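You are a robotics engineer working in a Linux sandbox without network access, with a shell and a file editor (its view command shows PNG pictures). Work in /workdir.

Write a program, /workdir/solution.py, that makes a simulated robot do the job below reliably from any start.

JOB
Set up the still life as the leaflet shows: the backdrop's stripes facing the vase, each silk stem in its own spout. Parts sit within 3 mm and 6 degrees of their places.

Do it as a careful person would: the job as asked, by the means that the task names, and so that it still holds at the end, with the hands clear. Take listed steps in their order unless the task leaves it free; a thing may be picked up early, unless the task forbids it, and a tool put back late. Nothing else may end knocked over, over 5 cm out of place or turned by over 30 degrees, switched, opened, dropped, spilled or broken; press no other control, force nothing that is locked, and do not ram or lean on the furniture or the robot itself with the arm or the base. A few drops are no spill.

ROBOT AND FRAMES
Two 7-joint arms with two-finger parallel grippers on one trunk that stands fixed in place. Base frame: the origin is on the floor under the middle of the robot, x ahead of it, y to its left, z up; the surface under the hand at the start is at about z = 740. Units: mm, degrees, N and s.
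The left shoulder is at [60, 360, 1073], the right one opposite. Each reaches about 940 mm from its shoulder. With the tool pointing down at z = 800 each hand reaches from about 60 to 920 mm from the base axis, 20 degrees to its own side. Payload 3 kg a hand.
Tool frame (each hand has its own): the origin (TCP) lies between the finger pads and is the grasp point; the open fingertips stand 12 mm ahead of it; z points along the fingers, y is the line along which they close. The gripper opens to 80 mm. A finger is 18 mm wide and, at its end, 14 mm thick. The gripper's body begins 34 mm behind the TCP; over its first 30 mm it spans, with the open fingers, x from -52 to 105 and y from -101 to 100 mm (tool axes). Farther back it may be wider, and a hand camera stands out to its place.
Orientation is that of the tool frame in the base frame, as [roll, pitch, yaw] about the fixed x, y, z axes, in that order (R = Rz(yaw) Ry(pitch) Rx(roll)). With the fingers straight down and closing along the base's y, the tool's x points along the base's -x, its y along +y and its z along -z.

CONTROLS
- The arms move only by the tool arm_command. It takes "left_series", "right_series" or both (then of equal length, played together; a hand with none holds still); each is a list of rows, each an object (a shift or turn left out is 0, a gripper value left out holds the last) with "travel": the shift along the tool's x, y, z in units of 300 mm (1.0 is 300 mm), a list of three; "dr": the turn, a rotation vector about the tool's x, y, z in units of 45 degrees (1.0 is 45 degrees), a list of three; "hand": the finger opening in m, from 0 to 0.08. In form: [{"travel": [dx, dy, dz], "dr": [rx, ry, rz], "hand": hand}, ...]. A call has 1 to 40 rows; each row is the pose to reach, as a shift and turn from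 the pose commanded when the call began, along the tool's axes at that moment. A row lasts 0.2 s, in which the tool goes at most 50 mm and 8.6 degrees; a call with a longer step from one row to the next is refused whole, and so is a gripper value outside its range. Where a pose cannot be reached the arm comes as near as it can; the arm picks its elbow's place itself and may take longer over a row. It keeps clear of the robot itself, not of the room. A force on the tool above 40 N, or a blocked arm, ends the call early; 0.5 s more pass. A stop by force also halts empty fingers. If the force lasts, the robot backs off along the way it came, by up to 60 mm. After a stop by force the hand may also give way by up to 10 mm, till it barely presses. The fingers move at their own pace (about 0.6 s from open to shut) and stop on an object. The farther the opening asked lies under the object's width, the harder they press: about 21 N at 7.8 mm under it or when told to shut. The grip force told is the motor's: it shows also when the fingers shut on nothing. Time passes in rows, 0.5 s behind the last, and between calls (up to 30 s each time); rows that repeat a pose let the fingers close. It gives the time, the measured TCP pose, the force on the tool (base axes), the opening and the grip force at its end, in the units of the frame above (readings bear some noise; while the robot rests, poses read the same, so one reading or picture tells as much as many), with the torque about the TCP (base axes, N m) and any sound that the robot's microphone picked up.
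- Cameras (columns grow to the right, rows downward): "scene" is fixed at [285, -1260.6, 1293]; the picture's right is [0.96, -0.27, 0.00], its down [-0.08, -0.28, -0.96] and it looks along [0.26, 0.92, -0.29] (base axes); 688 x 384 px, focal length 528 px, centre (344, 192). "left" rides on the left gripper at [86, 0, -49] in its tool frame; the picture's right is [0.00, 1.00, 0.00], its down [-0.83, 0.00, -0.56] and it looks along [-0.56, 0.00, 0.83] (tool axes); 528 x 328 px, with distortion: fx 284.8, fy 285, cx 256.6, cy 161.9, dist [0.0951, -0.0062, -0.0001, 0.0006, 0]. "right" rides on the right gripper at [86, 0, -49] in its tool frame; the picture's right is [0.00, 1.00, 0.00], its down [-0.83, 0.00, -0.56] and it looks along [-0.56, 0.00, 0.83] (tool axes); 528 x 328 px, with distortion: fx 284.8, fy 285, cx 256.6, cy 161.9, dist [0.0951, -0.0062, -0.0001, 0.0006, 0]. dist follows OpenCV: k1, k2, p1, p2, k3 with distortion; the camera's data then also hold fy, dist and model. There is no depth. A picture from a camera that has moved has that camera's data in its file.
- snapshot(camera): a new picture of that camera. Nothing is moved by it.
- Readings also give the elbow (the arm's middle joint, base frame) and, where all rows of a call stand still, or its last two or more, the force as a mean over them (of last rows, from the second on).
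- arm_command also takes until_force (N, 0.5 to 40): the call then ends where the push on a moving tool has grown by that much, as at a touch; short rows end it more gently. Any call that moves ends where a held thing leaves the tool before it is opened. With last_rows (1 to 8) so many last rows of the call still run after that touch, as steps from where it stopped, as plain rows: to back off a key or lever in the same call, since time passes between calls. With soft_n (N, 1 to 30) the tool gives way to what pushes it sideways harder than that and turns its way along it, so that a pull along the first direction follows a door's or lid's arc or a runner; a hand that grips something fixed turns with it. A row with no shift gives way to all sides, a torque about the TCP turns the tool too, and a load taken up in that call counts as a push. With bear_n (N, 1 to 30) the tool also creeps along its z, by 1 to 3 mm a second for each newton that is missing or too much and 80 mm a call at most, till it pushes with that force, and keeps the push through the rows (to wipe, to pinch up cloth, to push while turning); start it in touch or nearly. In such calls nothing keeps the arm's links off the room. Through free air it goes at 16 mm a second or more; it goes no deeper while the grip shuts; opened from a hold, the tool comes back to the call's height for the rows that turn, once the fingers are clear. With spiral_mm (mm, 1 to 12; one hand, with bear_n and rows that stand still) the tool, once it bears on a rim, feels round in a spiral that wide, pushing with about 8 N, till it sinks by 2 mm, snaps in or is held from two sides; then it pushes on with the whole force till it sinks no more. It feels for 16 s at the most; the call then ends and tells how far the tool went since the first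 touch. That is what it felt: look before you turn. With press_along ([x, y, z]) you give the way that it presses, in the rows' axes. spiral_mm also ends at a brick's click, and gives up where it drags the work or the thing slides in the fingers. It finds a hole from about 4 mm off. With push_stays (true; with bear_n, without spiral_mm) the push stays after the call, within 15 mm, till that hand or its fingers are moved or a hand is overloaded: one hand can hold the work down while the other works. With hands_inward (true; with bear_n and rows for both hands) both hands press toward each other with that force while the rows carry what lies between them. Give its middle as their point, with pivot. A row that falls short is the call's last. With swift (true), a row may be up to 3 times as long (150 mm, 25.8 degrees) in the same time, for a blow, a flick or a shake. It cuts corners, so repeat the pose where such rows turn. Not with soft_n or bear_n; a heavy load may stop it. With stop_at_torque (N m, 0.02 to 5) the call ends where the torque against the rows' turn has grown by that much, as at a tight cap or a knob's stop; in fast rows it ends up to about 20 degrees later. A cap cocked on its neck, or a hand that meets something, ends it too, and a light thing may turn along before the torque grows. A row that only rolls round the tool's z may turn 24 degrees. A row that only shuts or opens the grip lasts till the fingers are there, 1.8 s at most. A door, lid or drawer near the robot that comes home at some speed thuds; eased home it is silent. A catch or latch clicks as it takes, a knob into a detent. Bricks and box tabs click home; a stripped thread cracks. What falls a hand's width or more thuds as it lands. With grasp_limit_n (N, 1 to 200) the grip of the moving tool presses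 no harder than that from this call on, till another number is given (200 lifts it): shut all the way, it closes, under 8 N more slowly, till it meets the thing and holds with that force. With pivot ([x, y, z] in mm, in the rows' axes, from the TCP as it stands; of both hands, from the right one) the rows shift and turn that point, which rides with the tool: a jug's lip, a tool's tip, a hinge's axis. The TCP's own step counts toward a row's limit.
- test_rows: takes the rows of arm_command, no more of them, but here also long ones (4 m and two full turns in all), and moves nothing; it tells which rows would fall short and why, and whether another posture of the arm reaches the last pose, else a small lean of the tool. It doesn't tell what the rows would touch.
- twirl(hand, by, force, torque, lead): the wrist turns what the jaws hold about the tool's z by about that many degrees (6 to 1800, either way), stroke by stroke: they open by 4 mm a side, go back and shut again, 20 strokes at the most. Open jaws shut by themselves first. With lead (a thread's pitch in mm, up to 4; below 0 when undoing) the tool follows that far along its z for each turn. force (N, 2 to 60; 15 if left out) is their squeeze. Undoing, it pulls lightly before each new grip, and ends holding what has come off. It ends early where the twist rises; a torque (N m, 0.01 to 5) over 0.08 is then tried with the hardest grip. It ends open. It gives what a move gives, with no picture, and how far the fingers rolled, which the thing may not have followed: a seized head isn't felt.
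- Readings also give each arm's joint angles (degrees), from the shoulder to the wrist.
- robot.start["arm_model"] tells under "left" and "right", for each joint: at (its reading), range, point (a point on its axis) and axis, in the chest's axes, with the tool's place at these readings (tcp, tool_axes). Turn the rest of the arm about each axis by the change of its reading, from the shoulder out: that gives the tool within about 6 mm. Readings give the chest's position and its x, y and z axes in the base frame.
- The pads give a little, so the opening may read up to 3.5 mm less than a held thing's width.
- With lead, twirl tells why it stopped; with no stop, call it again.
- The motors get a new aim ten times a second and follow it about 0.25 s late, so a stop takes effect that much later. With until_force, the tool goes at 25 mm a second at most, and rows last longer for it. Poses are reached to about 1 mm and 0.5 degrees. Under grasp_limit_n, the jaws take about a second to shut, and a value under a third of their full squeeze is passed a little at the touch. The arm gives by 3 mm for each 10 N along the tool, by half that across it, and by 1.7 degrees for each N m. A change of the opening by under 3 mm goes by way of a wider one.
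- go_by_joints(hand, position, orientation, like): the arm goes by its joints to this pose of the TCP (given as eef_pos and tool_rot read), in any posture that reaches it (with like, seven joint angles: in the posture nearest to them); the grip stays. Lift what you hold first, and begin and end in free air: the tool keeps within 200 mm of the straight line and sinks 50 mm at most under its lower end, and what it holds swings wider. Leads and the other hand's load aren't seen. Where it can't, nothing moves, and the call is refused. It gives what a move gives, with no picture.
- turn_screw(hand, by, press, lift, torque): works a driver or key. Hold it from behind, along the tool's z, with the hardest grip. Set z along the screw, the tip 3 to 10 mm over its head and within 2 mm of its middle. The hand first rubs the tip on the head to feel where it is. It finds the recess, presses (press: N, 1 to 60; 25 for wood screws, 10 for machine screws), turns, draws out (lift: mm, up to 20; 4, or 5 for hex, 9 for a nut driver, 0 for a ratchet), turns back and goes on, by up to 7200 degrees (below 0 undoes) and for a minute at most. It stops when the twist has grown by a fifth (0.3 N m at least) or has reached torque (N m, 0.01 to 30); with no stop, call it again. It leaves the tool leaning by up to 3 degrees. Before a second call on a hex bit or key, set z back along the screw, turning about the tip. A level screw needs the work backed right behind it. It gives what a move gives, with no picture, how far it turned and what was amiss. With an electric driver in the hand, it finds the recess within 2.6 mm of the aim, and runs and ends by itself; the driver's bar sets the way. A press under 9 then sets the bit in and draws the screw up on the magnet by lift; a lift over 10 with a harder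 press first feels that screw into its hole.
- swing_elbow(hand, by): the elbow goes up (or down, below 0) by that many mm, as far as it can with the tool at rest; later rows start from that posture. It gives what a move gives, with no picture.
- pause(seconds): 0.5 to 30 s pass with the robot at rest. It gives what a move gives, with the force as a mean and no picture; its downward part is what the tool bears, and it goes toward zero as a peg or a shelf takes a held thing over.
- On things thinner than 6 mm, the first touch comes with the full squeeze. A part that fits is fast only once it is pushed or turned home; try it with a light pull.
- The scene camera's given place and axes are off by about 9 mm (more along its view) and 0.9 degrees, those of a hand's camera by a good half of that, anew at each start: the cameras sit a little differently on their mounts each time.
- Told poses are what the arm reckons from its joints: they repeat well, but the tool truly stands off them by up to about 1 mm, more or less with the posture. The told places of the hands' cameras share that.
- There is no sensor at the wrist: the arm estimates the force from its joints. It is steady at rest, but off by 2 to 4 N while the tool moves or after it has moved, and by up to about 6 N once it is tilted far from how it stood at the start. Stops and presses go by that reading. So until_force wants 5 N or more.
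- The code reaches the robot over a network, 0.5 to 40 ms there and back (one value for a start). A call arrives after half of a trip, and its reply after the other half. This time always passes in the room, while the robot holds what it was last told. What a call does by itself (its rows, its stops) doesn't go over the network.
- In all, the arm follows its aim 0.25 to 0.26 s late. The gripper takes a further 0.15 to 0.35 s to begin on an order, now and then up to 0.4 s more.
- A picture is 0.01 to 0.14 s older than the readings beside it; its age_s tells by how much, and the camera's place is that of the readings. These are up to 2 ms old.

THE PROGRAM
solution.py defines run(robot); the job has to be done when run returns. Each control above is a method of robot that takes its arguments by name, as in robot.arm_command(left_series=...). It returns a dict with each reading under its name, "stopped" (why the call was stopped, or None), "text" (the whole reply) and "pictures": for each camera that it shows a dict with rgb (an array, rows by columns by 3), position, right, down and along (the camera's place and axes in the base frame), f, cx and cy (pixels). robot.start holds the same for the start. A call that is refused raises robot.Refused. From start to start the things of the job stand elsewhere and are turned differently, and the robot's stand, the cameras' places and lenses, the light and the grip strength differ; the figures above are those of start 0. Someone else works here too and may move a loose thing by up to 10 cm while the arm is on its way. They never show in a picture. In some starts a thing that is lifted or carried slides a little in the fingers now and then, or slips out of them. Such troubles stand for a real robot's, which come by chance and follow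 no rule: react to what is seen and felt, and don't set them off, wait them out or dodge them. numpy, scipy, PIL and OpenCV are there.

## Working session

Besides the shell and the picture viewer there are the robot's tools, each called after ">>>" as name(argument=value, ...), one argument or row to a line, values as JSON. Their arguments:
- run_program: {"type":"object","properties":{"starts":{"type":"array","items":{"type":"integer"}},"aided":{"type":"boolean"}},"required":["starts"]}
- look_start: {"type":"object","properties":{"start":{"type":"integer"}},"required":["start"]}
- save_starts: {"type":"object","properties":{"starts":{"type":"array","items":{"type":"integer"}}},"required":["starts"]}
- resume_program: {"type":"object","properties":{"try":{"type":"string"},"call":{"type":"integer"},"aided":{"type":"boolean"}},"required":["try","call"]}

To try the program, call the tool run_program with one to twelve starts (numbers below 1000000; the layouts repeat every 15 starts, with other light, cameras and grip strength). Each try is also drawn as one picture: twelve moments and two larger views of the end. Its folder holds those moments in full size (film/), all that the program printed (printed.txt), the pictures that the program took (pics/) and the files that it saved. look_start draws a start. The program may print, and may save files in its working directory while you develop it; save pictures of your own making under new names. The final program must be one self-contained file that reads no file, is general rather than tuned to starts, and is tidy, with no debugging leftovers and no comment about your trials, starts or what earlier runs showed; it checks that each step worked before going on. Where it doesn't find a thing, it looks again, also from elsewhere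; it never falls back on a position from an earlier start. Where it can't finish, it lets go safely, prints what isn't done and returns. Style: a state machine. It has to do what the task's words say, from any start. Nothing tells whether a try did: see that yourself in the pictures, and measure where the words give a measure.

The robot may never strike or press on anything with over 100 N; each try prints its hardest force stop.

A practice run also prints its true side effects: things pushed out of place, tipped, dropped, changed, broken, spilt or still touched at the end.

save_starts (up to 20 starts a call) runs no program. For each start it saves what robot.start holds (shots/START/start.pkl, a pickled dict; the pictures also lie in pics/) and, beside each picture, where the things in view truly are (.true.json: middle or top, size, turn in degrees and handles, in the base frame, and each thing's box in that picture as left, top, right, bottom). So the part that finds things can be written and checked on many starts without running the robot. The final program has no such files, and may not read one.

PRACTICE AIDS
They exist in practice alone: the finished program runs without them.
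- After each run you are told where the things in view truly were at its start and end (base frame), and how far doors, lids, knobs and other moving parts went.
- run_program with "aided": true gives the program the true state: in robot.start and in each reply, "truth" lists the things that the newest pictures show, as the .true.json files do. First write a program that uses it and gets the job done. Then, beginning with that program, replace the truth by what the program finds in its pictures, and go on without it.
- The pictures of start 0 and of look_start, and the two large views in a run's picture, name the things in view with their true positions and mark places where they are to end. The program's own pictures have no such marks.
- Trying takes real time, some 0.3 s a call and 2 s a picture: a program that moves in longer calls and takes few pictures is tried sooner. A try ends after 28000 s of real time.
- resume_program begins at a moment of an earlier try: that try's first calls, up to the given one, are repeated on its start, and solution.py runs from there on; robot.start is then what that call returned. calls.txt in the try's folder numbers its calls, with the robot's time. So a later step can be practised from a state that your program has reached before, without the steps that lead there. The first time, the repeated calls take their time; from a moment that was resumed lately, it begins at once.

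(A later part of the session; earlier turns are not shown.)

```bash
cd /workdir/dev; cat src/d_parts.py
```

```text
# ---------------------------------------------------------------- the parts

# The stage's frame: the middle of its top, x toward the slot, y to the left, z up.
STAGE_HEIGHT = 768.0
BOARD_LEVEL, TABLE_LEVEL, RAIL_TOP = -16.0, -28.0, 22.0
STEM_RADIUS, SPOUT_DEPTH = 2.2, 29.0
RING = pose((-22, 0, 0))
SLOT = pose((58, 0, 0))
HOLDER = pose((-50, 335.5, BOARD_LEVEL), turn(Z, 90) @ turn(Y, 2))
RACK_HOLES = np.array([(x, 225, -12) for x in (70, 10, -50, -110, -170)], float)
BOARD = ((-220, -380, -30), (120, 380, BOARD_LEVEL))
PLINTH = ((-75, -140, -20), (75, 140, 0))
ON_TABLE = [BOARD, PLINTH, ((50, -136, 0), (67, 136, RAIL_TOP)), ((-46, -40, 0), (2, 40, 5)),
            ((-200, 200, -20), (100, 250, 24)), ((-188, 326, -20), (88, 346, 8))]
ROOM = [((-262, -502, -100), (450, 1600, TABLE_LEVEL)), ((-390, 503, -100), (450, 1600, TABLE_LEVEL)),
        ((-120, 700, -30), (450, 1600, 70)), ((200, 750, -30), (450, 1600, 260)), ((445, -2000, -800), (900, 2000, 1500))]
LEAFLET_LEAN = pose(R=turn(Y, 36))
ROBOT_BASE = block(np.eye(4), (-400, -560, 0), (240, 560, 745))
HALF_TURN = pose(R=turn(Z, 180))

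# The lid's frame: the middle of its plug's underside, y along the row. A spout's: its mouth, z outward.
SPOUTS = {name: pose((0, side * y, z), turn(X, -side * lean)) for name, side, y, z, lean in (
    ("rose", 1, 0, 46.1, 0), ("daisy", 1, 23.5, 44.8, 18), ("poppy", -1, 23.5, 44.8, 18),
    ("sprig", -1, 44.2, 40.8, 36), ("fern", 1, 44.2, 40.8, 36))}


def stage_shape():
    lines = []
    for side, k in itertools.product((1, -1), range(-5, 6)):
        t = np.arange(-20, 20) * 0.17 + 0.08
        p = np.c_[45.8 + 45.5 * t, 9.9 + 44.95 * (k + side * t), 0 * t]
        plain = (abs(p[:, 0] + 14) < 56) & (abs(p[:, 1]) < 135) & (norm((p - RING[:3, 3]) / [36, 54, 1]) > 1)
        lines += [p[i:i + 2] for i in np.nonzero(plain[1:] & plain[:-1])[0]]
    return Shape([corners((-75, -140, BOARD_LEVEL), (75, 140, 0)), corners((50, -135.5, 0), (66.3, 135.5, RAIL_TOP))],
                 "white", [(curve(*lines), "dark", 1, Z),
                           (curve(line((58, -125, 21), (58, 125, 21), 6)), "dark", 4, Z),
                           (curve(loop(apply(RING, oval(24.5, 40.6, 2.6, 48)))), "dark", 6, Z)], step=6)


STAGE = stage_shape()
LEAFLET = Shape([apply(LEAFLET_LEAN, corners((0, -210, 0), (0.5, 210, 328)))], "white", step=8)


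class Grip:
    """A family of holds, each a tool pose in a part's frame with a cost, less those that come too near some blocks.

    The fingers come and go at opening; they are told squeeze, and then have to read within width.
    """

    def __init__(self, holds, opening, width, squeeze=0, blocks=None, hand=None):
        self.opening, self.width, self.squeeze = opening, width, squeeze
        self.holds, self.costs = (np.array(x, float) for x in zip(*holds))
        if blocks:
            room = Space(blocks).hand_room(self.holds, hand_balls(opening) if hand is None else hand)
            self.holds, self.costs = self.holds[room > 1.5], (self.costs + 2 * np.maximum(0, 6 - room))[room > 1.5]


class Part:
    """A loose part, all in its own frame.

    shape, probes: its looks. boxes: its bulk, as (low, high, rounding). twins: turns that leave it alike.
    grips: the first takes it to its seat; the others serve only to put it aside.
    base, seat: what it belongs on, and where. entry: the poses that lead into the seat, with at most push newtons;
    it counts as entered within slack of the last. nudges: the shifts to try where it catches on the way.
    tolerance: the distance and angle within which it is left in its seat.
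    foot: the points to be watched meanwhile, best from this distance and elevation. rest: how it is laid down.
    sunk_shape: its looks with the lower end in a hole, if they differ.
    """

    twins, rest, peek, push, slack = [np.eye(4), HALF_TURN], pose(1.5 * Z), np.zeros(3), 7, 2.5
    sunk_shape, tolerance = None, (2.5, 3.5)
    nudges = [0.9 * way for way in (X, -X, Y, -Y)]

    def __init__(self, height):
        self.middle = height / 2 * Z
        self.balls = np.concatenate([balls(lattice(low, high, max(1.2 * r, 4 if low[:2] == high[:2] else 18)), r)
                                     for low, high, r in self.boxes])

    def blocks(self, T=np.eye(4)):
        return [block(T, *box) for box in self.boxes]

    def balls_at(self, T):
        return np.c_[apply(T, self.balls[:, :3]), self.balls[:, 3]]

    def sharpened(self, T, views, loose):
        """A pose that fits the whole shape, made more exact by the clearest edges."""
        return T

    def believed(self, seen, reckoned):
        """Where it is in the hand, from what the pictures show and what the hold lets one expect."""
        return seen

    def misfit(self, T, seat):
        """How far and by how many degrees it is off a seat."""
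        return min((gap(T @ twin, seat) for twin in self.twins), key=lambda off: off[1])


class Backdrop(Part):
    """Its frame: the middle of its lower edge, with the stripes facing -x.

    It enters the slot corner first, and ends against the slot's back wall, which keeps it upright.
    """

    base, seat, twins, rest, peek = "stage", SLOT, [np.eye(4)], None, -45 * X
    boxes = [((0, -128, 2), (0, 128, 248), 2)]
    foot, watching, tolerance = lattice((-4, -125, 30), (-4, 125, 130), 125), (300, 25), (2.2, 2.0)
    nudges = [by * X for by in (-0.8, 0.8, -1.6, 1.6)] + [1.5 * Y, -1.5 * Y]
    entry = [pose((back, 130 - inward, height), turn(X, -tilt)) @ pose(-130 * Y) for back, inward, height, tilt in (
        (0, 3, 29, 2), (0, 3, 15, 2), (0, -0.7, 15, 2), (0, -0.7, 14, 0), (0, 0, 8, 0), (0.5, 0, -0.7, 0))]

    def __init__(self):
        face = [(-1.5, 130, 24), (-1.5, -130, 24), (-1.5, -130, 250), (-1.5, 130, 250), (-1.5, 130, 24)]
        edges = [line(a, b, 8) for a, b in zip(face[1:], face[2:])] + [line((-1.5, 130, 0), (-1.5, -130, 0), 8)]
        for y in (-92.7, -30.9, 30.9, 92.7):
            edges += [line((-1.5, y + 10.7, 4), (-1.5, y + 10.7, 246), 12), line((-1.5, y - 10.7, 246), (-1.5, y - 10.7, 4), 12)]
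        self.shape = Shape([], "", [(curve(*edges), "yellow", 0, -X)])
        self.probes = [(lattice((-2, -124, 50), (-2, 124, 236), 62), "daisy", 1.6),
                       (lattice((-2, -93, 50), (-2, 93, 236), 62), "daisy", -1)]
        super().__init__(250)
        holds = [(pose((0, y, z), turn(X, -lean) @ axes(-Z, side * Y)), 0.4 * y + 1.5 * (z - 228) + 0.3 * lean)
                 for y, z, lean, side in itertools.product((0, 30, 60, 90), (228, 234), (0, 15, 25, 35), (1, -1))]
        self.grips = [Grip(holds, 22, (1.2, 4.5), blocks=self.blocks(pose(2 * Z)), hand=PALM)]

    def misfit(self, T, seat):
        return gap(T @ pose(self.middle), seat @ pose(self.middle))


class Vase(Part):
    """Its frame: the middle of its foot, y along its length. The fingers hold it from inside."""

    base, seat, entry, push = "stage", RING, [pose(11 * Z), pose(1.2 * Z)], 6
    nudges = [1.6 * way for way in (Y, -Y, X, -X)]
    grips = [Grip([(pose(84 * Z, TOOL_DOWN), 0)], 12, (36, 44.2), squeeze=45)]
    foot, watching = lattice((-15, -35, 15), (-15, 35, 70), 35), (260, 25)
    boxes = [((0, -18, 18), (0, 18, 24), 18), ((0, -28, 40), (0, 28, 60), 27.5), ((-12, -35, 78), (12, 35, 78), 10)]

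    def __init__(self):
        rings = [oval(b, a, z) for z, a, b in ((0, 36, 18.5), (4, 36, 18.5), (10, 40.2, 20.2), (20, 47.2, 23.5),
                                               (30, 52.5, 26), (42, 55, 27.5), (55, 53.8, 26.8), (68, 50.6, 25),
                                               (78, 45.3, 22.2), (88, 45.1, 22))]
        self.mouth = Shape([], "", [(curve(loop(oval(17.9, 41.1, 88, 96))), "dark", 0, Z)])
        self.shape = Shape([np.r_[a, b] for a, b in zip(rings, rings[1:])], "blue", self.mouth.marks, step=3)
        self.probes = [(np.r_[oval(18, 44, 40, 10), oval(14, 36, 78, 8)], "glaze", 2), (oval(42, 70, 45, 16), "glaze", -1)]
        super().__init__(88)

    def sharpened(self, T, views, loose):
        if angle(T[:3, 2], Z) > 5:
            return T
        upright = pose(apply(T, 88 * Z) - 88 * Z, axes(Z, T[:3, 0]))
        return fit(self.mouth, upright, views, (loose, loose, loose / 3, 0, 0, loose), (4, 3, 2, 2))[0]

    def believed(self, seen, reckoned):
        """The fingers centre it more exactly than its glossy outline shows."""
        off = seen[:3, 3] - reckoned[:3, 3]
        return seen if norm(off[:2]) > 4 or angle(seen[:3, 2], reckoned[:3, 2]) > 4 else shifted(reckoned, off[2] * Z)


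class Lid(Part):
    """It is held by an outer spout, with the hand's body turned away from the backdrop."""

    base, seat, entry, push = "vase", pose(80.5 * Z), [pose(13 * Z), pose(0.7 * Z)], 6
    foot, watching = lattice((-18, -35, -5), (-18, 35, 35), 35), (220, 15)
    boxes = [((-14, -37, 7), (14, 37, 7), 7), ((0, -26, 20), (0, 26, 30), 6.5), ((0, -42, 36), (0, 42, 39), 7)]

    def __init__(self):
        tubes = [apply(S, np.r_[oval(6.6, 6.6, 0, 16), oval(6.6, 6.6, -35, 16)]) for S in SPOUTS.values()]
        bores = [(curve(loop(apply(S, oval(3, 3, -1.6, 10)))), "dark", 0, S[:3, 2]) for S in SPOUTS.values()]
        self.shape = Shape([np.r_[oval(23.4, 46.5, 7.3), oval(23.4, 46.5, 13.4)]] + tubes, "white", bores, step=2.5)
        inside, outside = np.r_[oval(15, 36, 13, 10), [apply(S, -8 * Z) for S in SPOUTS.values()]], oval(42, 66, 8, 16)
        self.probes = [(inside, "china", 1.6), (outside, "china", -1), (inside, "white", 2), (outside, "white", -2)]
        super().__init__(46)
        others = [block(S, -30 * Z, -6.5 * Z, 6.5) for name, S in SPOUTS.items() if name != "fern"] + self.blocks()[:1]
        spare = [(SPOUTS["fern"] @ self.spout_hold(roll, lean), 15 + 0.2 * abs(lean))
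                 for roll in range(-60, 61, 15) for lean in range(-80, 81, 20)]
        spare = Grip(spare, 20, (9, 17), blocks=others)
        middle = [(SPOUTS["rose"] @ self.spout_hold(0, lean), 10 + 0.3 * abs(lean)) for lean in range(-40, 41, 20)]
        self.grips = [Grip(self.both_ways([(SPOUTS["fern"] @ self.spout_hold(-45, 30), 0)]), 21, (9, 17)),
                      Grip(self.both_ways([*zip(spare.holds, spare.costs), *middle]), 20, (9, 17))]

    @staticmethod
    def spout_hold(roll, lean):
        R = turn(Z, roll) @ axes(-Z, Y) @ turn(Y, lean)
        return pose(-R @ (-1.5, 0, 1), R)

    @staticmethod
    def both_ways(holds):
        mirror = np.diag([1.0, -1, 1, 1])
        return [(g @ half, cost) for hold, cost in holds for g in (hold, mirror @ hold @ mirror) for half in Part.twins]


class Stem(Part):
    """A silk stem. Its frame: its tip, z toward its head."""

    base, entry, rest = "lid", [pose((SPOUT_DEPTH + 5) * Z), pose(0.5 * Z)], pose(4 * Z, turn(Y, 81))
    foot, watching, tolerance = line((SPOUT_DEPTH - 6) * Z, (SPOUT_DEPTH + 40) * Z, 10), (200, 10), (3.5, 5.5)

    def __init__(self, name, bare, length, head, probes, blades=()):
        self.bare, self.length, self.is_leaf = bare, length, bool(blades)
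        self.seat = SPOUTS[name] @ pose(-SPOUT_DEPTH * Z)
        self.shape = Rod(0, bare, True, not blades, blades)
        self.boxes = [((0, 0, 2), (0, 0, bare), STEM_RADIUS), *head]
        self.probes = [(line(4 * Z, (bare - 4) * Z, 5), "stalk", 1), (line(-6 * Z, -14 * Z, 4), "stalk", -0.3), *probes]
        self.ends = [(line(Z, 5 * Z, 1), "stalk", 1), (line(-Z, -5 * Z, 1), "stalk", -1)]
        if not blades:
            self.ends += [(bare * Z - 1.2 * points, colour, weight) for points, colour, weight in self.ends]
        super().__init__(length)
        self.sunk_shape = Rod(SPOUT_DEPTH + 2, bare, False, not blades, blades)

    @staticmethod
    def holds(heights, rolls, leans, depths, turns=(0,)):
        """Holds from the side, with the stem so deep between the fingertips. Unturned, the camera is toward its tip."""
        for height, roll, lean, depth, turned in itertools.product(heights, rolls, leans, depths, turns):
            R = turn(Z, roll) @ axes(X, -Z) @ turn(Y, lean) @ turn(Z, turned)
            yield pose(height * Z - (12 - depth) * R[:, 2], R), 0.35 * (11 - depth) ** 2

    def stalk_grip(self, holds):
        return Grip(holds, 11, (1.8, 6.5), blocks=self.blocks()[1:])


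class Flower(Stem):
    twins = [pose(R=turn(Z, roll)) for roll in range(0, 360, 6)]

    def __init__(self, name, bare, length, head, probes):
        super().__init__(name, bare, length, [((0, 0, bare + 4), (0, 0, bare + 8), 4.5), head], probes)
        low = self.holds((51, 58, 65, 72), (0,), (0, 10, 20), (3, 4.5, 7, 10))
        anywhere = self.holds(range(bare - 5, 12, -6), (0,), range(-36, 37, 12), (3, 5, 9), (0, 180))
        across_head = self.holds([head[0][2]], (0,), range(-36, 37, 12), (7,), range(0, 360, 20))
        self.grips = [
            self.stalk_grip([(g, cost + 0.3 * (g[2, 3] - 50) + 25 * abs(g[2, 2] + 0.2)) for g, cost in low]),
            self.stalk_grip([(g, cost + 0.1 * abs(g[2, 3] - 0.6 * bare) + 15 * abs(g[2, 2])) for g, cost in anywhere]),
            Grip([(g, 50 + 40 * abs(g[2, 1])) for g, _ in across_head], 60, (20, 54), blocks=self.blocks()[:2])]

    def misfit(self, T, seat):
        return norm(T[:3, 3] - seat[:3, 3]), angle(T[:3, 2], seat[:3, 2])


def leaflet(foot, across, tip, width):
    """A lens from a height on the stem to a point beside it."""
    foot, tip = foot * Z, across * Y + tip * Z
    side = unit(np.cross(X, tip - foot))
    profile = ((0, 0), (0.12, 0.3), (0.3, 0.8), (0.5, 1), (0.75, 0.72), (1, 0))
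    return np.array([foot + t * (tip - foot) + w * width * way for t, w in profile for way in (side, -side, 0.22 * X, -0.22 * X)])


class Leaf(Stem):
    """Its leaflets spread along y, in pairs and with one at the top."""

    def __init__(self, name, bare, pairs, top, boxes, inside):
        blades = [leaflet(foot, side * across, tip, width) for foot, across, tip, width in pairs for side in (1, -1)]
        blades += [leaflet(*top), np.r_[oval(STEM_RADIUS, STEM_RADIUS, bare - 1, 8), oval(STEM_RADIUS, STEM_RADIUS, top[0], 8)]]
        length = top[2]
        outside = [(13, bare - 20), (13, bare - 10), (12, length + 6), (30, bare + 30)]
        inside, outside = (np.array([(0, side * y, z) for y, z in points for side in (1, -1)]) for points in (inside, outside))
        super().__init__(name, bare, length, [((0, -y, low), (0, y, high), 2.5) for y, low, high in boxes],
                         [(inside, name, 1), (outside, name, -0.7)], blades)
        self.rest = pose(4 * Z, turn(Y, 90))
        rolls = [side * roll for side in (1, -1) for roll in range(35, 71, 5)]
        standing = self.holds((55, 60, 64), rolls, (10, 17, 24), (9,), (180,))
        lying = self.holds((54, 60, 66), range(-30, 31, 15), (0, 12, 24), (3, 5, 9))
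        self.grips = [self.stalk_grip([*standing, *lying]),
                      self.stalk_grip(self.holds(range(20, 70, 12), range(-75, 90, 15), (-24, 0, 24), (3, 9), (0, 180)))]

    def sharpened(self, T, views, loose):
        return fit(Rod(0, self.bare, tip=True), T, views, (1, 1, 1.5, 1, 1, 0), (3, 2, 2))[0]


def bloom(name, bare):
    points = np.r_[line((bare + 12) * Z, (bare + 30) * Z, 5), oval(11, 11, bare + 24, 6)]
    return Flower(name, bare, bare + 35, ((-5.5, -5.5, bare + 22), (5.5, 5.5, bare + 22), 14), [(points, name, 1)])


# In the leaflet's order.
PARTS = {
    "backdrop": Backdrop(),
    "vase": Vase(),
    "lid": Lid(),
    "rose": bloom("rose", 100),
    "daisy": Flower("daisy", 130, 148, ((-14, -14, 143), (14, 14, 143), 6.5),
                    [(line(133 * Z, 141 * Z, 2), "daisy", 1), (line(136 * Z, 150 * Z, 4), "stalk", -0.3)]),
    "poppy": bloom("poppy", 120),
    "sprig": Leaf("sprig", 80, [(foot, 21.5, foot + 24.4, 8.3) for foot in (79.5, 102.2, 124.9)], (123.6, 0, 155.2, 8),
                  [(21, 83, 152)], [(12, 92), (12, 115), (12, 138), (3, 145)]),
    "fern": Leaf("fern", 82, [(81.6 + 58.8 * t, 24.7 - 25.3 * t + 7.7 * t * t, 94.5 + 55 * t, 3.3) for t in np.linspace(0, 1, 9)],
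                 (140.8, 0, 158, 3.1), [(20, 86, 108), (12, 108, 132), (5, 132, 155)],
                 [(7, 87), (13, 90), (9, 102), (7, 118), (3, 138)]),
}
STEMS = list(SPOUTS)
```

```bash
cd /workdir/dev; cat src/e_find.py src/f_bench.py
```

```text
# ---------------------------------------------------------------- finding things in pictures

def rim(low, high, step):
    """Points round a level rectangle."""
    points = lattice(low, high, step)
    return points[np.isclose(points[:, :2], low[:2]).any(1) | np.isclose(points[:, :2], high[:2]).any(1)]


def find_stage(view):
    probes = [(rim((-66, -130, 0), (40, 130, 0), 35), "white", 1),
              (rim((-100, -165, BOARD_LEVEL), (108, 165, BOARD_LEVEL), 40), "white", -0.7),
              (apply(RING, oval(24.5, 40.6, 2.6, 16)), "white", -0.3)]
    poses = spread_out(pose((0, 0, STAGE_HEIGHT)), (480, -300, 0), (900, 300, 0), 8, (-10, 0, 10))
    for guess in peaks(poses, evidence([view], poses, probes), 4, 30):
        T, share = fit(STAGE, guess, [view], (15, 15, 6, 0.5, 0.5, 6), (12, 8, 5, 3, 2, 2))
        if share > 0.45:
            return pose((*T[:2, 3], STAGE_HEIGHT), axes(Z, T[:3, 0]))
    return None


def find_leaflet(views, stage):
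    inside = np.r_[line((0, -200, 5), (0, 200, 5), 25), line((0, 204, 5), (0, 204, 120), 25)]
    probes = [(apply(LEAFLET_LEAN, inside), "white", 1),
              (np.r_[line((-9, -200, 0), (-9, 200, 0), 25), line((-4, 222, 0), (40, 222, 0), 9)], "white", -1)]
    poses = spread_out(stage, (130, -310, TABLE_LEVEL), (260, -200, TABLE_LEVEL), 5, range(-10, 11, 2))
    guess = poses[np.argmax(evidence(views, poses, probes))]
    T, share = fit(LEAFLET, guess, views, (6, 10, 0, 0, 0, 2), (6, 4, 3, 2))
    return T if share > 0.2 else None


def views_of(views, T, part, count=5):
    """The nearest few views that show a part."""
    points = apply(T, part.balls[:, :3])
    shown = [(view.shows(view.project(points), view.depth(points)).mean(), view) for view in views]
    shown = [(norm(view.eye - points.mean(0)) / share, k, view) for k, (share, view) in enumerate(shown) if share > 0.3]
    return [view for *_, view in sorted(shown)[:count]]


def refit(part, T, views, loose=3.0, shape=None, wobble=0.7):
    """A part's pose as the views show it, if it is about at T; else None."""
    spread = [loose] * 5 + [0 if isinstance(part, Flower) else 2 * loose]
    wobble *= len(views) > 1
    T, share = fit(shape or part.shape, T, views, spread, (12, 8, 5, 3, 2, 2), wobble)
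    if isinstance(part, Stem) and shape is None:
        shifts = np.arange(-24.0, 25)
        scores = evidence(views, [T @ pose(s * Z) for s in shifts], part.ends) - 0.005 * abs(shifts)
        T, share = fit(part.shape, T @ pose(shifts[np.argmax(scores)] * Z), views, spread, (5, 3, 2, 2), wobble)
    if share < 0.35:
        return None
    return T if shape else part.sharpened(T, views, loose)


def find_backdrop(views, stage):
    """In the holder or the slot, either way round."""
    part = PARTS["backdrop"]
    poses = np.array([stage @ place @ pose(y * Y) @ half for place in (HOLDER, SLOT)
                      for y in range(-100, 101, 4) for half in Part.twins])
    facing = [[view for view in views if unit(view.eye - apply(T, part.middle)) @ T[:3, 0] < -0.25] for T in poses]
    scores = [evidence(near, [T], part.probes)[0] for T, near in zip(poses, facing)]
    best = np.argmax(scores)
    near = views_of(facing[best], poses[best], part)
    return refit(part, poses[best], near, 4) if scores[best] > 0.5 and near else None


def standing(stage, low, high, step, yaws):
    """Upright poses all over a rectangle, each on the table, the board or the stage."""
    poses = spread_out(np.eye(4), (*low, TABLE_LEVEL), (*high, TABLE_LEVEL), step, yaws)
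    for low, high in (BOARD, PLINTH):
        poses[((poses[:, :2, 3] > low[:2]) & (poses[:, :2, 3] < high[:2])).all(1), 2, 3] = high[2]
    return stage @ poses


def find_solid(name, views, stage, room, seat):
    """The vase or the lid: first the likely places, then the best fit among its turns at each."""
    part, best = PARTS[name], (0.42, None)
    poses = standing(stage, (-270, -480), (340, 480), 12, (0, 60, 120))
    poses = np.array([*poses[room.distance(poses[:, :3, 3] + 30 * Z) > 15], *([] if seat is None else [seat])])
    tilts = [(0, 0, 0)] + [(0, 28, 0), (0, -28, 0), (16, 0, 0), (-16, 0, 0)] * (name == "lid")
    turns = [turn(Z, yaw) @ from_rotvec(tilt) for yaw in range(0, 180, 15) for tilt in tilts]
    for place in peaks(poses, evidence(views, poses, part.probes), 5, 60):
        near = views_of(views, place, part)
        poses = np.array([pose(place[:3, 3] + part.middle + by - R @ part.middle, R)
                          for R in turns for by in lattice((-10, -10, -6), (10, 10, 6), 7)])
        scores = evidence(near, poses, part.probes).reshape(len(turns), -1)
        for k in np.argsort(-scores.max(1))[:4] if len(near) > 1 and best[0] < 0.6 else ():
            guess = poses[k * scores.shape[1] + np.argmax(scores[k])]
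            T, share = fit(part.shape, guess, [copy.copy(view) for view in near], (10, 10, 10, 12, 12, 12),
                           (10, 8, 6, 4, 3, 2, 2), wobble=0.7)
            if share > best[0] and evidence(near, [T], part.probes)[0] > 0.6:
                best = share, T
    return best[1]


def strokes(view, known):
    """Straight green strokes that no known stem explains, each as the normal of its plane of sight and its end rays."""
    mask = (view.channel("green") > 0.018) & (view.open_to > 30)
    for name in set(known) & set(STEMS):
        for low, high, rounding in PARTS[name].boxes:
            mask &= ~view.hull(apply(known[name], corners(np.subtract(low, rounding), np.add(high, rounding))), 3)
    count, labels = cv2.connectedComponents(cv2.dilate(mask.astype(np.uint8), None, iterations=2))
    pixels, labels, found = np.argwhere(mask)[:, ::-1], labels[mask], []
    random = np.random.default_rng(0)
    for label in np.nonzero(np.bincount(labels, minlength=count) > 20)[0]:
        rays = view.rays(pixels[labels == label])
        for _ in range(3):
            if len(rays) < 20:
                break
            normals = unit(np.cross(*rays[random.integers(len(rays), size=(2, 60))]))
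            off = abs(rays @ normals.T) * view.f[0]
            near = off[:, np.argmax((off < 2).sum(0) * (norm(normals) > 0.5))] < 5
            for _ in range(2):
                normal, way, _ = np.linalg.eigh(rays[near].T @ rays[near])[1].T
                near = abs(rays @ normal) * view.f[0] < 4
            run = rays[near] @ way
            if len(run) > 12 and np.ptp(run) * view.f[0] > 14:
                found.append((view, normal, rays[near][[np.argmin(run), np.argmax(run)]]))
            rays = rays[abs(rays @ normal) * view.f[0] > 6]
    return found


def over_table(stage, point):
    x, y, z = apply(inv(stage), point)
    return -300 < x < 420 and -520 < y < 620 and -40 < z < 280


def green_lines(views, stage, known):
    """Lines in space along which the views agree on green: poses at their middles, z along them."""
    poses = []
    for (one, n1, rays1), (two, n2, rays2) in itertools.combinations([s for v in views for s in strokes(v, known)], 2):
        if one is two or norm(np.cross(n1, n2)) < 0.12:
            continue
        way = unit(np.cross(n1, n2))
        ends = np.array([a.eye + rays * ((b.eye - a.eye) @ n / (rays @ n + 1e-9))[:, None]
                         for a, rays, b, n in ((one, rays1, two, n2), (two, rays2, one, n1))])
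        run = np.sort(ends @ way, axis=1)
        low, high = run[:, 0].max(), run[:, 1].min()
        middle = ends[0, 0] + way * ((low + high) / 2 - ends[0, 0] @ way)
        if high - low > 20 and np.ptp(run) < 200 and over_table(stage, middle):
            poses.append(pose(middle, axes(way, -Z if abs(way[2]) < 0.95 else X)))
    if not poses:
        return []
    scores = evidence(views, poses, [(line(-25 * Z, 25 * Z, 5), "stalk", 1)])
    lines = []
    for k in np.argsort(-scores)[:200]:
        ends = apply(poses[k], [-20 * Z, 20 * Z])
        if scores[k] > 0.4 and all(norm(apply(inv(T), ends)[:, :2]).max() > 5 for T in lines):
            lines.append(poses[k])
    return lines[:24]


def find_stems(names, views, stage, known, seats):
    """Tries each stem in the rack's holes, in its seat and along the green lines, to see where it fits best."""
    lines, offers, found = green_lines(views, stage, known), [], {}
    for name in names:
        part = PARTS[name]
        rolls = range(0, 180, 30) if part.is_leaf else (0,)
        holes = [stage @ pose(hole) for hole in RACK_HOLES] + [seats[name]] * (seats[name] is not None)
        groups = [(0.3, [T @ pose(R=from_rotvec(tilt) @ turn(Z, roll)) for roll in rolls
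                         for tilt in lattice((-2.5, -2.5, 0), (2.5, 2.5, 0), 2.5)]) for T in holes]
        groups += [(0, [T @ pose(R=turn(X, flip) @ turn(Z, roll)) @ pose(-s * Z) for flip in (0, 180) for roll in rolls
                        for s in np.arange(8, part.length if part.is_leaf else part.bare, 3)]) for T in lines]
        for bonus, poses in groups:
            scores = evidence(views_of(views, poses[len(poses) // 4], part, 8), poses, part.probes)
            offers.append((scores.max() + bonus, name, poses[np.argmax(scores)], part.sunk_shape if bonus else None))
    for score, name, T, shape in sorted(offers, key=lambda offer: -offer[0]):
        middle = apply(T, PARTS[name].bare / 2 * Z)
        taken = any(norm(apply(inv(K), middle) * [1, 1, 0]) < 3 and norm(apply(K, 70 * Z) - middle) < 80
                    for other, K in {**known, **found}.items() if other in STEMS)
        near = [copy.copy(view) for view in views_of(views, T, PARTS[name])]
        if score > 1.1 and name not in found and not taken and len(near) > 1:
            T = refit(PARTS[name], T, near, 3, shape)
            if T is not None:
                found[name] = T
    return found


def green_spots(views, stage, known):
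    """Places at which some picture shows a stroke that is still unexplained, the longest first."""
    spots = []
    for view, _, rays in sorted((s for v in views for s in strokes(v, known)), key=lambda s: s[2][0] @ s[2][1]):
        ray = rays.mean(0)
        spot = view.eye + ray * (STAGE_HEIGHT - view.eye[2]) / min(ray[2], -1e-3)
        if over_table(stage, spot) and all(norm(spot - other) > 90 for other in spots):
            spots.append(spot)
    return spots[:3]


# ---------------------------------------------------------------- the bench and the ways of looking at it

def sight_line(azimuth, elevation):
    return turn(Z, azimuth) @ turn(Y, elevation) @ X


def eye_pose(target, distance, azimuth, elevation, roll=0):
    """The tool pose from which the hand's camera looks at a point."""
    sight = sight_line(azimuth, elevation)
    return pose(target - distance * sight, axes(sight, turn(Z, azimuth) @ Y) @ turn(Z, roll)) @ inv(CAMERA)


class Bench:
    """What is known of the table and the things on it."""

    # Where to look from for an overall view: hand, point in the stage's frame, azimuth, elevation.
    ROUND = [("left", (70, 340, 0), -30, 85), ("left", (-60, 400, 0), -60, 68), ("left", (-70, 290, 0), 10, 55),
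             ("left", (-160, 130, 0), -15, 66), ("left", (140, 170, 0), -15, 75), ("right", (150, 20, 0), 25, 72),
             ("right", (60, -260, 0), 30, 70), ("right", (-120, -280, 0), 10, 62), ("right", (-130, -20, 0), 0, 62)]

    def __init__(self, robot):
        self.readings = {k: v for k, v in robot.start.items() if k != "pictures"}
        self.arms = {name: Arm(robot, name, self.readings) for name in HANDS}
        self.stage = self.leaflet = None
        self.places = {}
        self.leeway = dict.fromkeys(PARTS, 1.0)
        self.searching = True
        self.random = np.random.default_rng(1)

    def other(self, arm):
        return self.arms[HANDS[1 - HANDS.index(arm.name)]]

    def nearest_arm(self, point):
        return self.arms["left" if point[1] > 0 else "right"]

    def base_of(self, name):
        """The pose of what a part belongs on: level, at its due height and turned the way of the stage."""
        base = PARTS[name].base
        if base == "stage":
            return self.stage
        T, seat = self.places[base], self.seat_of(base)
        return pose((*T[:2, 3], seat[2, 3]), axes(Z, T[:3, 0] * np.sign(T[:3, 0] @ seat[:3, 0])))

    def seat_of(self, name):
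        """Where a part belongs, or None while what is to bear it is not in place."""
        if PARTS[name].base == "stage" or self.is_seated(PARTS[name].base):
            return self.base_of(name) @ PARTS[name].seat
        return None

    def is_seated(self, name):
        return (self.misfit(name) < self.leeway[name] * np.array(PARTS[name].tolerance)).all()

    def misfit(self, name):
        seat = self.seat_of(name)
        return np.full(2, np.inf) if seat is None or name not in self.places else PARTS[name].misfit(self.places[name], seat)

    def is_sunk(self, name):
        """Whether its lower end sticks in a hole or a slot."""
        T = self.places[name]
        return T[2, 2] > 0.6 and self.space(without=name).distance(apply(T, line(2 * Z, 26 * Z, 4))).min() < -1.5

    def shape_of(self, name):
        """The looks of a part with its lower end hidden, if it is."""
        return PARTS[name].sunk_shape if self.is_sunk(name) else None

    def furniture(self):
        if self.stage is None:
            return [ROBOT_BASE, block(np.eye(4), (300, -2000, 0), (2000, 2000, 1015)),
                    block(np.eye(4), (1000, -2000, 0), (2000, 2000, 2500))]
        leaflet = self.stage @ pose((135, -255, TABLE_LEVEL)) if self.leaflet is None else self.leaflet
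        half = 260 if self.leaflet is None else 214
        return [ROBOT_BASE, block(leaflet @ LEAFLET_LEAN, (-3, -half, 0), (200, half, 332)),
                *(block(self.stage, *box) for box in ROOM + ON_TABLE)]

    def space(self, arm=None, without=None):
        """The room, the parts at their places and, for one arm, the other arm."""
        blocks = self.furniture()
        if self.stage is not None and self.searching:
            blocks.append(block(self.stage, (-300, -500, 0), (400, 500, 145)))
            if "backdrop" not in self.places:
                blocks.append(block(self.stage @ HOLDER, (-15, -230, 0), (15, 230, 252)))
        for name, T in self.places.items():
            if name != without:
                blocks += PARTS[name].blocks(T)
        return Space(blocks, NOTHING if arm is None else self.other(arm).body())

    def look(self, arm):
        blocks = []
        if self.stage is not None:
            blocks = [block(self.stage, *box) for box in ON_TABLE]
            if "backdrop" in self.places:
                blocks.append(block(self.places["backdrop"], (-1.5, -130, 0), (1.5, 130, 250)))
        other = self.other(arm)
        return arm.look(blocks, other.body(hand=hand_balls(other.opening)))

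    def clear_of_stems(self, views, name):
        """The views without what the stems cover, but for this one."""
        spheres = [PARTS[other].balls_at(T) for other, T in self.places.items() if other in STEMS and other != name]
        return [view.behind(np.concatenate([NOTHING, *spheres])) for view in views]

    def go(self, arm, poses, costs, space=None):
        """Goes to the handiest of some tool poses, if there is one that it can get to."""
        space = self.space(arm) if space is None else space
        poses = np.array(poses)
        room = space.hand_room(poses, arm.hand)
        costs = np.array(costs, float) + 0.5 * np.maximum(0, 50 - room)
        guess = costs + [0.02 * d + 0.15 * a for d, a in (gap(arm.T, T) for T in poses)]
        found = []
        for k in np.argsort(guess):
            if not np.isfinite(costs[k]) or len(found) >= 6 and guess[k] > min(found)[0] - 15 or len(found) >= 14:
                break
            way = arm.posture([poses[k]], space, margin=20) if room[k] > 25 else None
            if way:
                found.append((way[1] + costs[k], k, way[0][0]))
        for _, k, q in sorted(found)[:5]:
            route = arm.route(q, space)
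            if route:
                with contextlib.suppress(Barred):
                    arm.travel(route, poses[k])
                    return True
        return False

    def park(self, arm):
        side = 1 if arm.name == "left" else -1
        rest = [pose((x, side * y, z), TOOL_DOWN) for x, y, z in ((340, 560, 1170), (380, 620, 1220), (300, 500, 1250))]
        if min(gap(arm.T, T)[0] for T in rest) > 20 and not self.go(arm, rest, (0, 20, 20)):
            raise Trouble(f"the {arm.name} arm cannot get out of the way")

    def glance(self, arm, target, distance, azimuth, elevation):
        """A picture from about this direction, in a list that is empty if there is no way to take it."""
        self.park(self.other(arm))
        changes = list(itertools.product((0, 60), (0, -20, 20), (0, 10, -15), (0, -35, 35)))
        poses = [eye_pose(target, distance + d, azimuth + a, elevation + e, r) for d, a, e, r in changes]
        return [self.look(arm)] if self.go(arm, poses, np.abs(changes) @ [0.3, 1, 1.5, 0.5]) else []

    def pictures(self, arm, targets, ways, costs, count, along=None, space=None):
        """Pictures of some points from the best of some ways of looking, from directions that differ well.

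        along: the direction of a stem, round which the directions are to differ.
        """
        target, other, views = np.mean(targets, axis=0), self.other(arm), []
        poses = np.array([eye_pose(target, *way) for way in ways])
        eyes, sights = (poses @ CAMERA)[:, :3, 3], (poses @ CAMERA)[:, :3, 2]
        hidden = Space(self.space().blocks, other.body(hand=hand_balls(other.opening))).hidden(eyes, targets)
        costs = np.where(hidden < 0.6, costs + 150 * hidden, np.inf)
        if along is not None:
            costs += 120 * (sights @ along) ** 2
        while len(views) < count and self.go(arm, poses, costs, space):
            views.append(self.look(arm))
            last = views[-1].T[:3, 2]
            apart = angle(sights, last) if along is None else angle(np.cross(sights, along), np.cross(last, along))
            costs = costs + 4 * np.maximum(0, 45 - np.minimum(apart, 180 - apart))
        return views

    def look_round(self, arm, targets, distance, count=2, along=None, facing=None):
        """Pictures from above and from the sides, with the other arm out of the way. facing: the side to be seen."""
        self.park(self.other(arm))
        ways = np.array(list(itertools.product((0, 70, 140), range(-125, 126, 25), (20, 40, 60, 75, 88), (0, -50, 50))))
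        costs = abs(ways - [0, 0, 50, 0]) @ [0.3, 0, 0.4, 0.1]
        if facing is not None:
            costs += 300 * np.maximum(0, 0.6 + np.array([sight_line(a, e) for _, a, e, _ in ways]) @ facing)
        return self.pictures(arm, targets, ways + [distance, 0, 0, 0], costs, count, along)

    def watch(self, arm, targets, distance, elevation, count=2, along=None, space=None):
        """Pictures of the stage from the front and from this arm's side."""
        side = 1 if arm.name == "right" else -1
        ways = np.array(list(itertools.product((0, 45, 100), range(-20, 81, 10), (0, 12, 28), range(-135, 181, 45))))
        costs = abs(ways - [0, 45, 0, 0]) @ [0.35, 0.15, 0.7, 0]
        return self.pictures(arm, targets, (ways + [distance, 0, elevation, 0]) * [1, side, 1, 1], costs, count, along, space)

    def inspect(self, name, arm):
        """Measures a part anew from close by; returns the views, or none if it was not there."""
        part, T = PARTS[name], self.places[name]
        if name in STEMS:
            targets = apply(T, line(6 * Z, part.bare * Z, 12))
            targets = targets[Space(self.space(without=name).blocks).distance(targets) > 0.5]
            views = self.look_round(arm, targets, 190, along=T[:3, 2])
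        elif name == "backdrop":
            views = self.look_round(arm, apply(T, lattice((-4, -90, 130), (-4, 90, 240), 90)), 280, facing=-T[:3, 0])
        else:
            views = self.look_round(arm, apply(T, oval(20, 42, 1.9 * part.middle[2], 6)), 190)
        views = self.clear_of_stems(views, name)
        T = refit(part, T, views, 3, self.shape_of(name)) if len(views) > 1 else None
        if T is None:
            return []
        self.places[name] = T
        return views

    def find_stage(self):
        for name, y, azimuth in (("right", -50, 15), ("left", 50, -15), ("right", -200, 0), ("left", 250, 0)):
            for view in self.glance(self.arms[name], np.array([680, y, STAGE_HEIGHT]), 480, azimuth, 62):
                self.stage = find_stage(view)
            if self.stage is not None:
                return
        raise Trouble("the stage is not to be seen")

    def calibrate(self, arm):
        """Finds how the camera sits on this hand, and the stage's place, from views all round the stage."""
        side, views = 1 if arm.name == "right" else -1, []
        for azimuth, elevation in ((0, 56), (65, 48), (90, 86), (-45, 52), (-80, 88)):
            views += self.glance(arm, self.stage[:3, 3], 310, side * azimuth, elevation)
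        top = apply(self.stage, lattice((-65, -125, 0), (40, 125, 0), 12))
        white = np.concatenate([colours[seen] for colours, seen in (view.sample(view.raw, top) for view in views)])
        white = np.median(white / white.mean(1, keepdims=True).clip(1), axis=0)
        for view in views:
            view.white, view.channels = white.astype(np.float32), {}
        self.stage, share, mount = fit(STAGE, self.stage, views, (10, 10, 3, 0.02, 0.02, 2), (12, 8, 5, 3, 2, 2, 2),
                                       wobble=0.25, mount=(5, 5, 5, 0.6, 0.6, 0.6))
        if share < 0.45 or len(views) < 3:
            raise Trouble(f"the {arm.name} camera does not make out the stage")
        arm.mount, arm.white = arm.mount @ mount, white
        return views

    def overview(self, scatter):
        """Pictures of the whole table, from places that are scattered by so much."""
        views = []
        for name, point, azimuth, elevation in self.ROUND:
            x, y, a, e = self.random.uniform(-scatter, scatter, 4)
            target = apply(self.stage, np.add(point, (2 * x, 2 * y, 0)))
            views += self.glance(self.arms[name], target, 400, azimuth + a, min(elevation + e / 2, 88))
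        return views

    def identify(self, names, views):
        """Enters the places of those of these parts that the views show."""
        if self.leaflet is None:
            self.leaflet = find_leaflet(views, self.stage)
        for name in names:
            if name == "backdrop":
                T = find_backdrop(views, self.stage)
                for view in views * (T is not None):
                    view.cover([block(T, (-1.5, -130, 0), (1.5, 130, 250))])
            elif name not in STEMS:
                T = find_solid(name, views, self.stage, Space(self.furniture()), self.seat_of(name))
            if name not in STEMS and T is not None:
                self.places[name] = T
        for _ in range(2):
            stems = [name for name in names if name in STEMS and name not in self.places]
            if stems:
                seats = {name: self.seat_of(name) for name in stems}
                self.places.update(find_stems(stems, views, self.stage, self.places, seats))
```

```bash
cd /workdir/dev; cat src/g_plan.py
```

```text
# ---------------------------------------------------------------- planning a part's way

class Move:
    """A part's way in one hand: the hold, the part's poses at either end and the arm's posture to begin with."""

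    def __init__(self, name, arm, grip, hold, lift, to_seat):
        self.name, self.part, self.arm, self.grip, self.hold = name, PARTS[name], arm, grip, hold
        self.lift, self.to_seat = lift, to_seat
        self.start = self.goal = self.posture = self.cost = None
        self.taken_at = self.lifted_posture = None

    def pick_path(self, start):
        """The tool's poses: looking, ready, at the part, lifted."""
        at = start @ self.hold
        ready = at @ pose(-50 * Z)
        return [shifted(ready, start[:3, :3] @ self.part.peek), ready, at, shifted(at, self.lift)]

    def place_path(self, goal):
        """The tool's poses: arrival, over the place, at the place, drawn back."""
        at = goal @ self.hold
        if self.to_seat:
            over = goal @ self.part.entry[0] @ self.hold
            return [shifted(over, 25 * goal[:3, 2]), over, at, at @ pose(-50 * Z)]
        return [shifted(at, self.lift), shifted(at, self.lift / 4), at, at @ pose(-50 * Z)]

    @property
    def held(self):
        """Where the part is while it is in the hand."""
        return self.arm.T @ inv(self.hold)


def crowding(space, poses, opening):
    """A cost for each tool pose: how close the hand comes to things there and on its way in; infinite if it hits."""
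    space, cost = space.around(poses[:, :3, 3], 260), np.zeros(len(poses))
    checks = [(0, PALM[::9], 4, 0, 0)]
    for back in (0, 20, 45):
        checks += [(back, finger_balls(opening), -0.7, 4, 7), (back, PALM, 4, 22, 1.5)]
    for back, hand, least, plenty, weight in checks:
        free = np.isfinite(cost)
        room = space.hand_room(poses[free] @ pose(-back * Z), hand)
        cost[free] += np.where(room < least, np.inf, weight * (np.maximum(0, plenty - room) + 4 * np.maximum(0, 1 - room))
                               / (1 + back / 10))
    return cost


class Planner(Bench):
    """Chooses what to move next, with which hand and which hold."""

    def __init__(self, robot):
        super().__init__(robot)
        self.tried = {name: [] for name in PARTS}
        self.failures = {(name, hand): 0 for name in PARTS for hand in HANDS}

    def lift_of(self, name):
        """Out of a hole or slot along the part, else straight up."""
        return 55 * (self.places[name][:3, 2] if self.is_sunk(name) else Z)

    def goals(self, name, to_seat):
        """The poses that a part may be brought to, and their costs."""
        spots = [(T, 0) for T in [self.seat_of(name)] if T is not None] if to_seat else self.free_spots(name)
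        twins = np.array(PARTS[name].twins)
        return np.reshape([T @ twins for T, _ in spots], (-1, 4, 4)), np.repeat([cost for _, cost in spots], len(twins))

    def free_spots(self, name):
        """Poses in which a part can lie on the board with room round it, each with a cost."""
        part = PARTS[name]
        if part.rest is None:
            return []
        centre = apply(part.rest, part.middle) * [1, 1, 0]
        poses = spread_out(self.stage, (-170, -330, BOARD_LEVEL), (60, 330, BOARD_LEVEL), 25, range(0, 360, 45))
        poses = poses @ shifted(part.rest, -centre)
        points = part.balls[::3, :3] @ poses[:, :3, :3].transpose(0, 2, 1) + poses[:, None, :3, 3]
        on_board = apply(inv(self.stage), points)[..., :2]
        edge = np.minimum(on_board - BOARD[0][:2], BOARD[1][:2] - on_board).min((1, 2))
        things = [block(self.stage, *box) for box in ON_TABLE[1:]] + [block(self.stage, (30, -170, 0), (200, 170, 250))]
        things += [b for other, T in self.places.items() if other != name for b in PARTS[other].blocks(T)]
        room = Space(things).hand_room(poses, part.balls[::3])
        costs = np.maximum(0, 45 - room) + np.maximum(0, 50 - edge)
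        scores = np.where((room > 12) & (edge > 20), 200 - costs + self.random.uniform(0, 3, len(costs)), 0)
        return [(T, costs[np.argmin(abs(poses - T).sum((1, 2)))]) for T in peaks(poses, scores, 12, 40)]

    @staticmethod
    def reach(arm, paths, costs, space, near, tries=2):
        """The best of some paths that the arm can follow, as (cost, index, first posture)."""
        found = []
        for k in np.argsort(costs)[:3 * tries]:
            if np.isfinite(costs[k]) and len(found) < tries:
                way = arm.posture(paths(k), space, near, key=2)
                if way:
                    found.append((costs[k] + way[1], k, way[0][0]))
        return min(found, default=None)

    @staticmethod
    def tool_costs(poses, grip, arm, space):
        """For tool poses: near the end of the reach, pointing upward, or among things."""
        wrists, spare = arm.chain.wrists(poses)
        possible = (poses[:, 2, 2] < 0.4) & (spare > 4)
        costs = np.where(possible, 2 * np.maximum(0, 20 - spare) + 60 * np.maximum(0, poses[:, 2, 2] + 0.2), np.inf)
        if possible.any():
            costs[possible] += crowding(space, poses[possible], grip.opening)
            costs[possible] += 3 * np.maximum(0, 72 - space.distance(wrists[possible]))
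        return costs

    def placing_costs(self, move, goals, space):
        poses = goals[0] @ move.hold
        return self.tool_costs(poses, move.grip, move.arm, space) + 25 * abs(poses[:, 1, 2]) + goals[1]

    @staticmethod
    def crossing(arm, poses):
        """The cost of coming to a seat from the other arm's side, where that one has to watch."""
        inward = poses[:, 1, 2] * (1 if arm.name == "left" else -1)
        return np.where(inward > 0.5, np.inf, 250 * np.maximum(0, inward - 0.15))

    def moves_with(self, arm, grip, name, to_seat, goals, space):
        """A few good ways to take a part to one of the goals with this arm and grip."""
        starts, lift = self.places[name] @ np.array(PARTS[name].twins), self.lift_of(name)
        poses = (starts[None] @ grip.holds[:, None]).reshape(-1, 4, 4)
        costs = np.repeat(grip.costs, len(starts)) + self.tool_costs(poses, grip, arm, space)
        costs += 25 * (poses[:, 2, 2] + 1) * (len(starts) > 2)
        for tool in self.tried[name]:
            costs += 40 * (norm(poses[:, :3, 3] - tool[:3, 3]) < 6) * (norm(poses[:, :3, 2] - tool[:3, 2]) < 0.2)
        costs, options, moves = costs.reshape(len(grip.holds), -1), [], []
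        for k in np.argsort(costs.min(1)):
            if not np.isfinite(costs[k].min()) or len(options) >= 50:
                break
            move = Move(name, arm, grip, grip.holds[k], lift, to_seat)
            ends = self.placing_costs(move, goals, space)
            if to_seat:
                ends += self.crossing(arm, goals[0] @ move.hold) + 60 * self.failures[name, arm.name]
            if np.isfinite(ends.min()):
                options.append((costs[k].min() + ends.min(), k, move, ends))
        for _, k, move, ends in sorted(options):
            pick = self.reach(arm, lambda j: move.pick_path(starts[j]), costs[k], space, arm.home)
            place = pick and self.reach(arm, lambda j: move.place_path(goals[0][j]), ends, space, pick[2])
            if place:
                move.start, move.posture, move.goal = starts[pick[1]], pick[2], goals[0][place[1]]
                move.cost = pick[0] + place[0]
                moves.append(move)
            if len(moves) >= 5:
                break
        return moves

    def plan(self, name, to_seat, arms=None):
        """The best way to take a part to its seat or to a free spot, or None."""
        goals, space, moves = self.goals(name, to_seat), self.space(without=name), []
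        for grip in PARTS[name].grips[:1 if to_seat else None]:
            if len(goals[0]) and not any(move.cost < 130 for move in moves):
                for arm in arms or self.arms.values():
                    moves += self.moves_with(arm, grip, name, to_seat, goals, space)
        return min(moves, key=lambda move: move.cost, default=None)

    def aim_at_goal(self, move):
        """Chooses the goal for a part that is in the hand, and the posture there; tells whether there is one."""
        goals, space = self.goals(move.name, move.to_seat), self.space()
        if not len(goals[0]):
            return False
        costs = self.placing_costs(move, goals, space)
        if move.to_seat:
            costs += np.minimum(self.crossing(move.arm, goals[0] @ move.hold), 200)
        place = self.reach(move.arm, lambda j: move.place_path(goals[0][j]), costs, space, move.arm.q, 6)
        if place:
            move.goal, move.posture = goals[0][place[1]], place[2]
        return bool(place)

    def in_the_way(self, name):
        """The loose parts that have to be put aside before this one is moved."""
        part, T, seat = PARTS[name], self.places[name], self.seat_of(name)
        rise = unit(self.lift_of(name))
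        swept = Space([b for by in range(9, 70, 3) for b in part.blocks(shifted(T, by * rise))])
        landing = Space([b for by in range(0, 70, 10) for b in part.blocks(seat @ pose(by * Z))])
        for other in PARTS:
            if other == name or other not in self.places or self.is_seated(other):
                continue
            spheres = PARTS[other].balls_at(self.places[other])
            near = [(space.distance(spheres[:, :3]) - spheres[:, 3]).min() for space in (swept, landing)]
            x, y, _ = apply(inv(self.stage), spheres[:, :3]).T
            if near[0] < (8 if name == "backdrop" else -0.5) or near[1] < 12:
                yield other
            elif name == "backdrop" and near[1] < 200 and x.max() > 40:
                if x.mean() > 58 and abs(y.mean()) < 190 or self.effort(other, seat) > self.effort(other, T) + 60:
                    yield other

    def effort(self, name, backdrop):
        """How hard it would be to put a part aside with the backdrop at this pose."""
        kept, self.places["backdrop"] = self.places["backdrop"], backdrop
        move, self.places["backdrop"] = self.plan(name, False), kept
        return move.cost if move else np.inf

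    def next_move(self, name):
        """First what lies in the way; then the part itself, by way of a free spot if no hold suits both ends."""
        for other in self.in_the_way(name):
            move = self.plan(other, False)
            if move:
                return move
        move = self.plan(name, True) or self.plan(name, False)
        middles = {other: apply(T, PARTS[other].middle) for other, T in self.places.items()}
        for other in sorted(middles, key=lambda other: norm(middles[other] - middles[name]))[1:]:
            if not move and not self.is_seated(other) and norm(middles[other] - middles[name]) < 200:
                move = self.plan(other, False)
        if not move:
            raise Trouble(f"there is no way to take the {name}")
        return move
```

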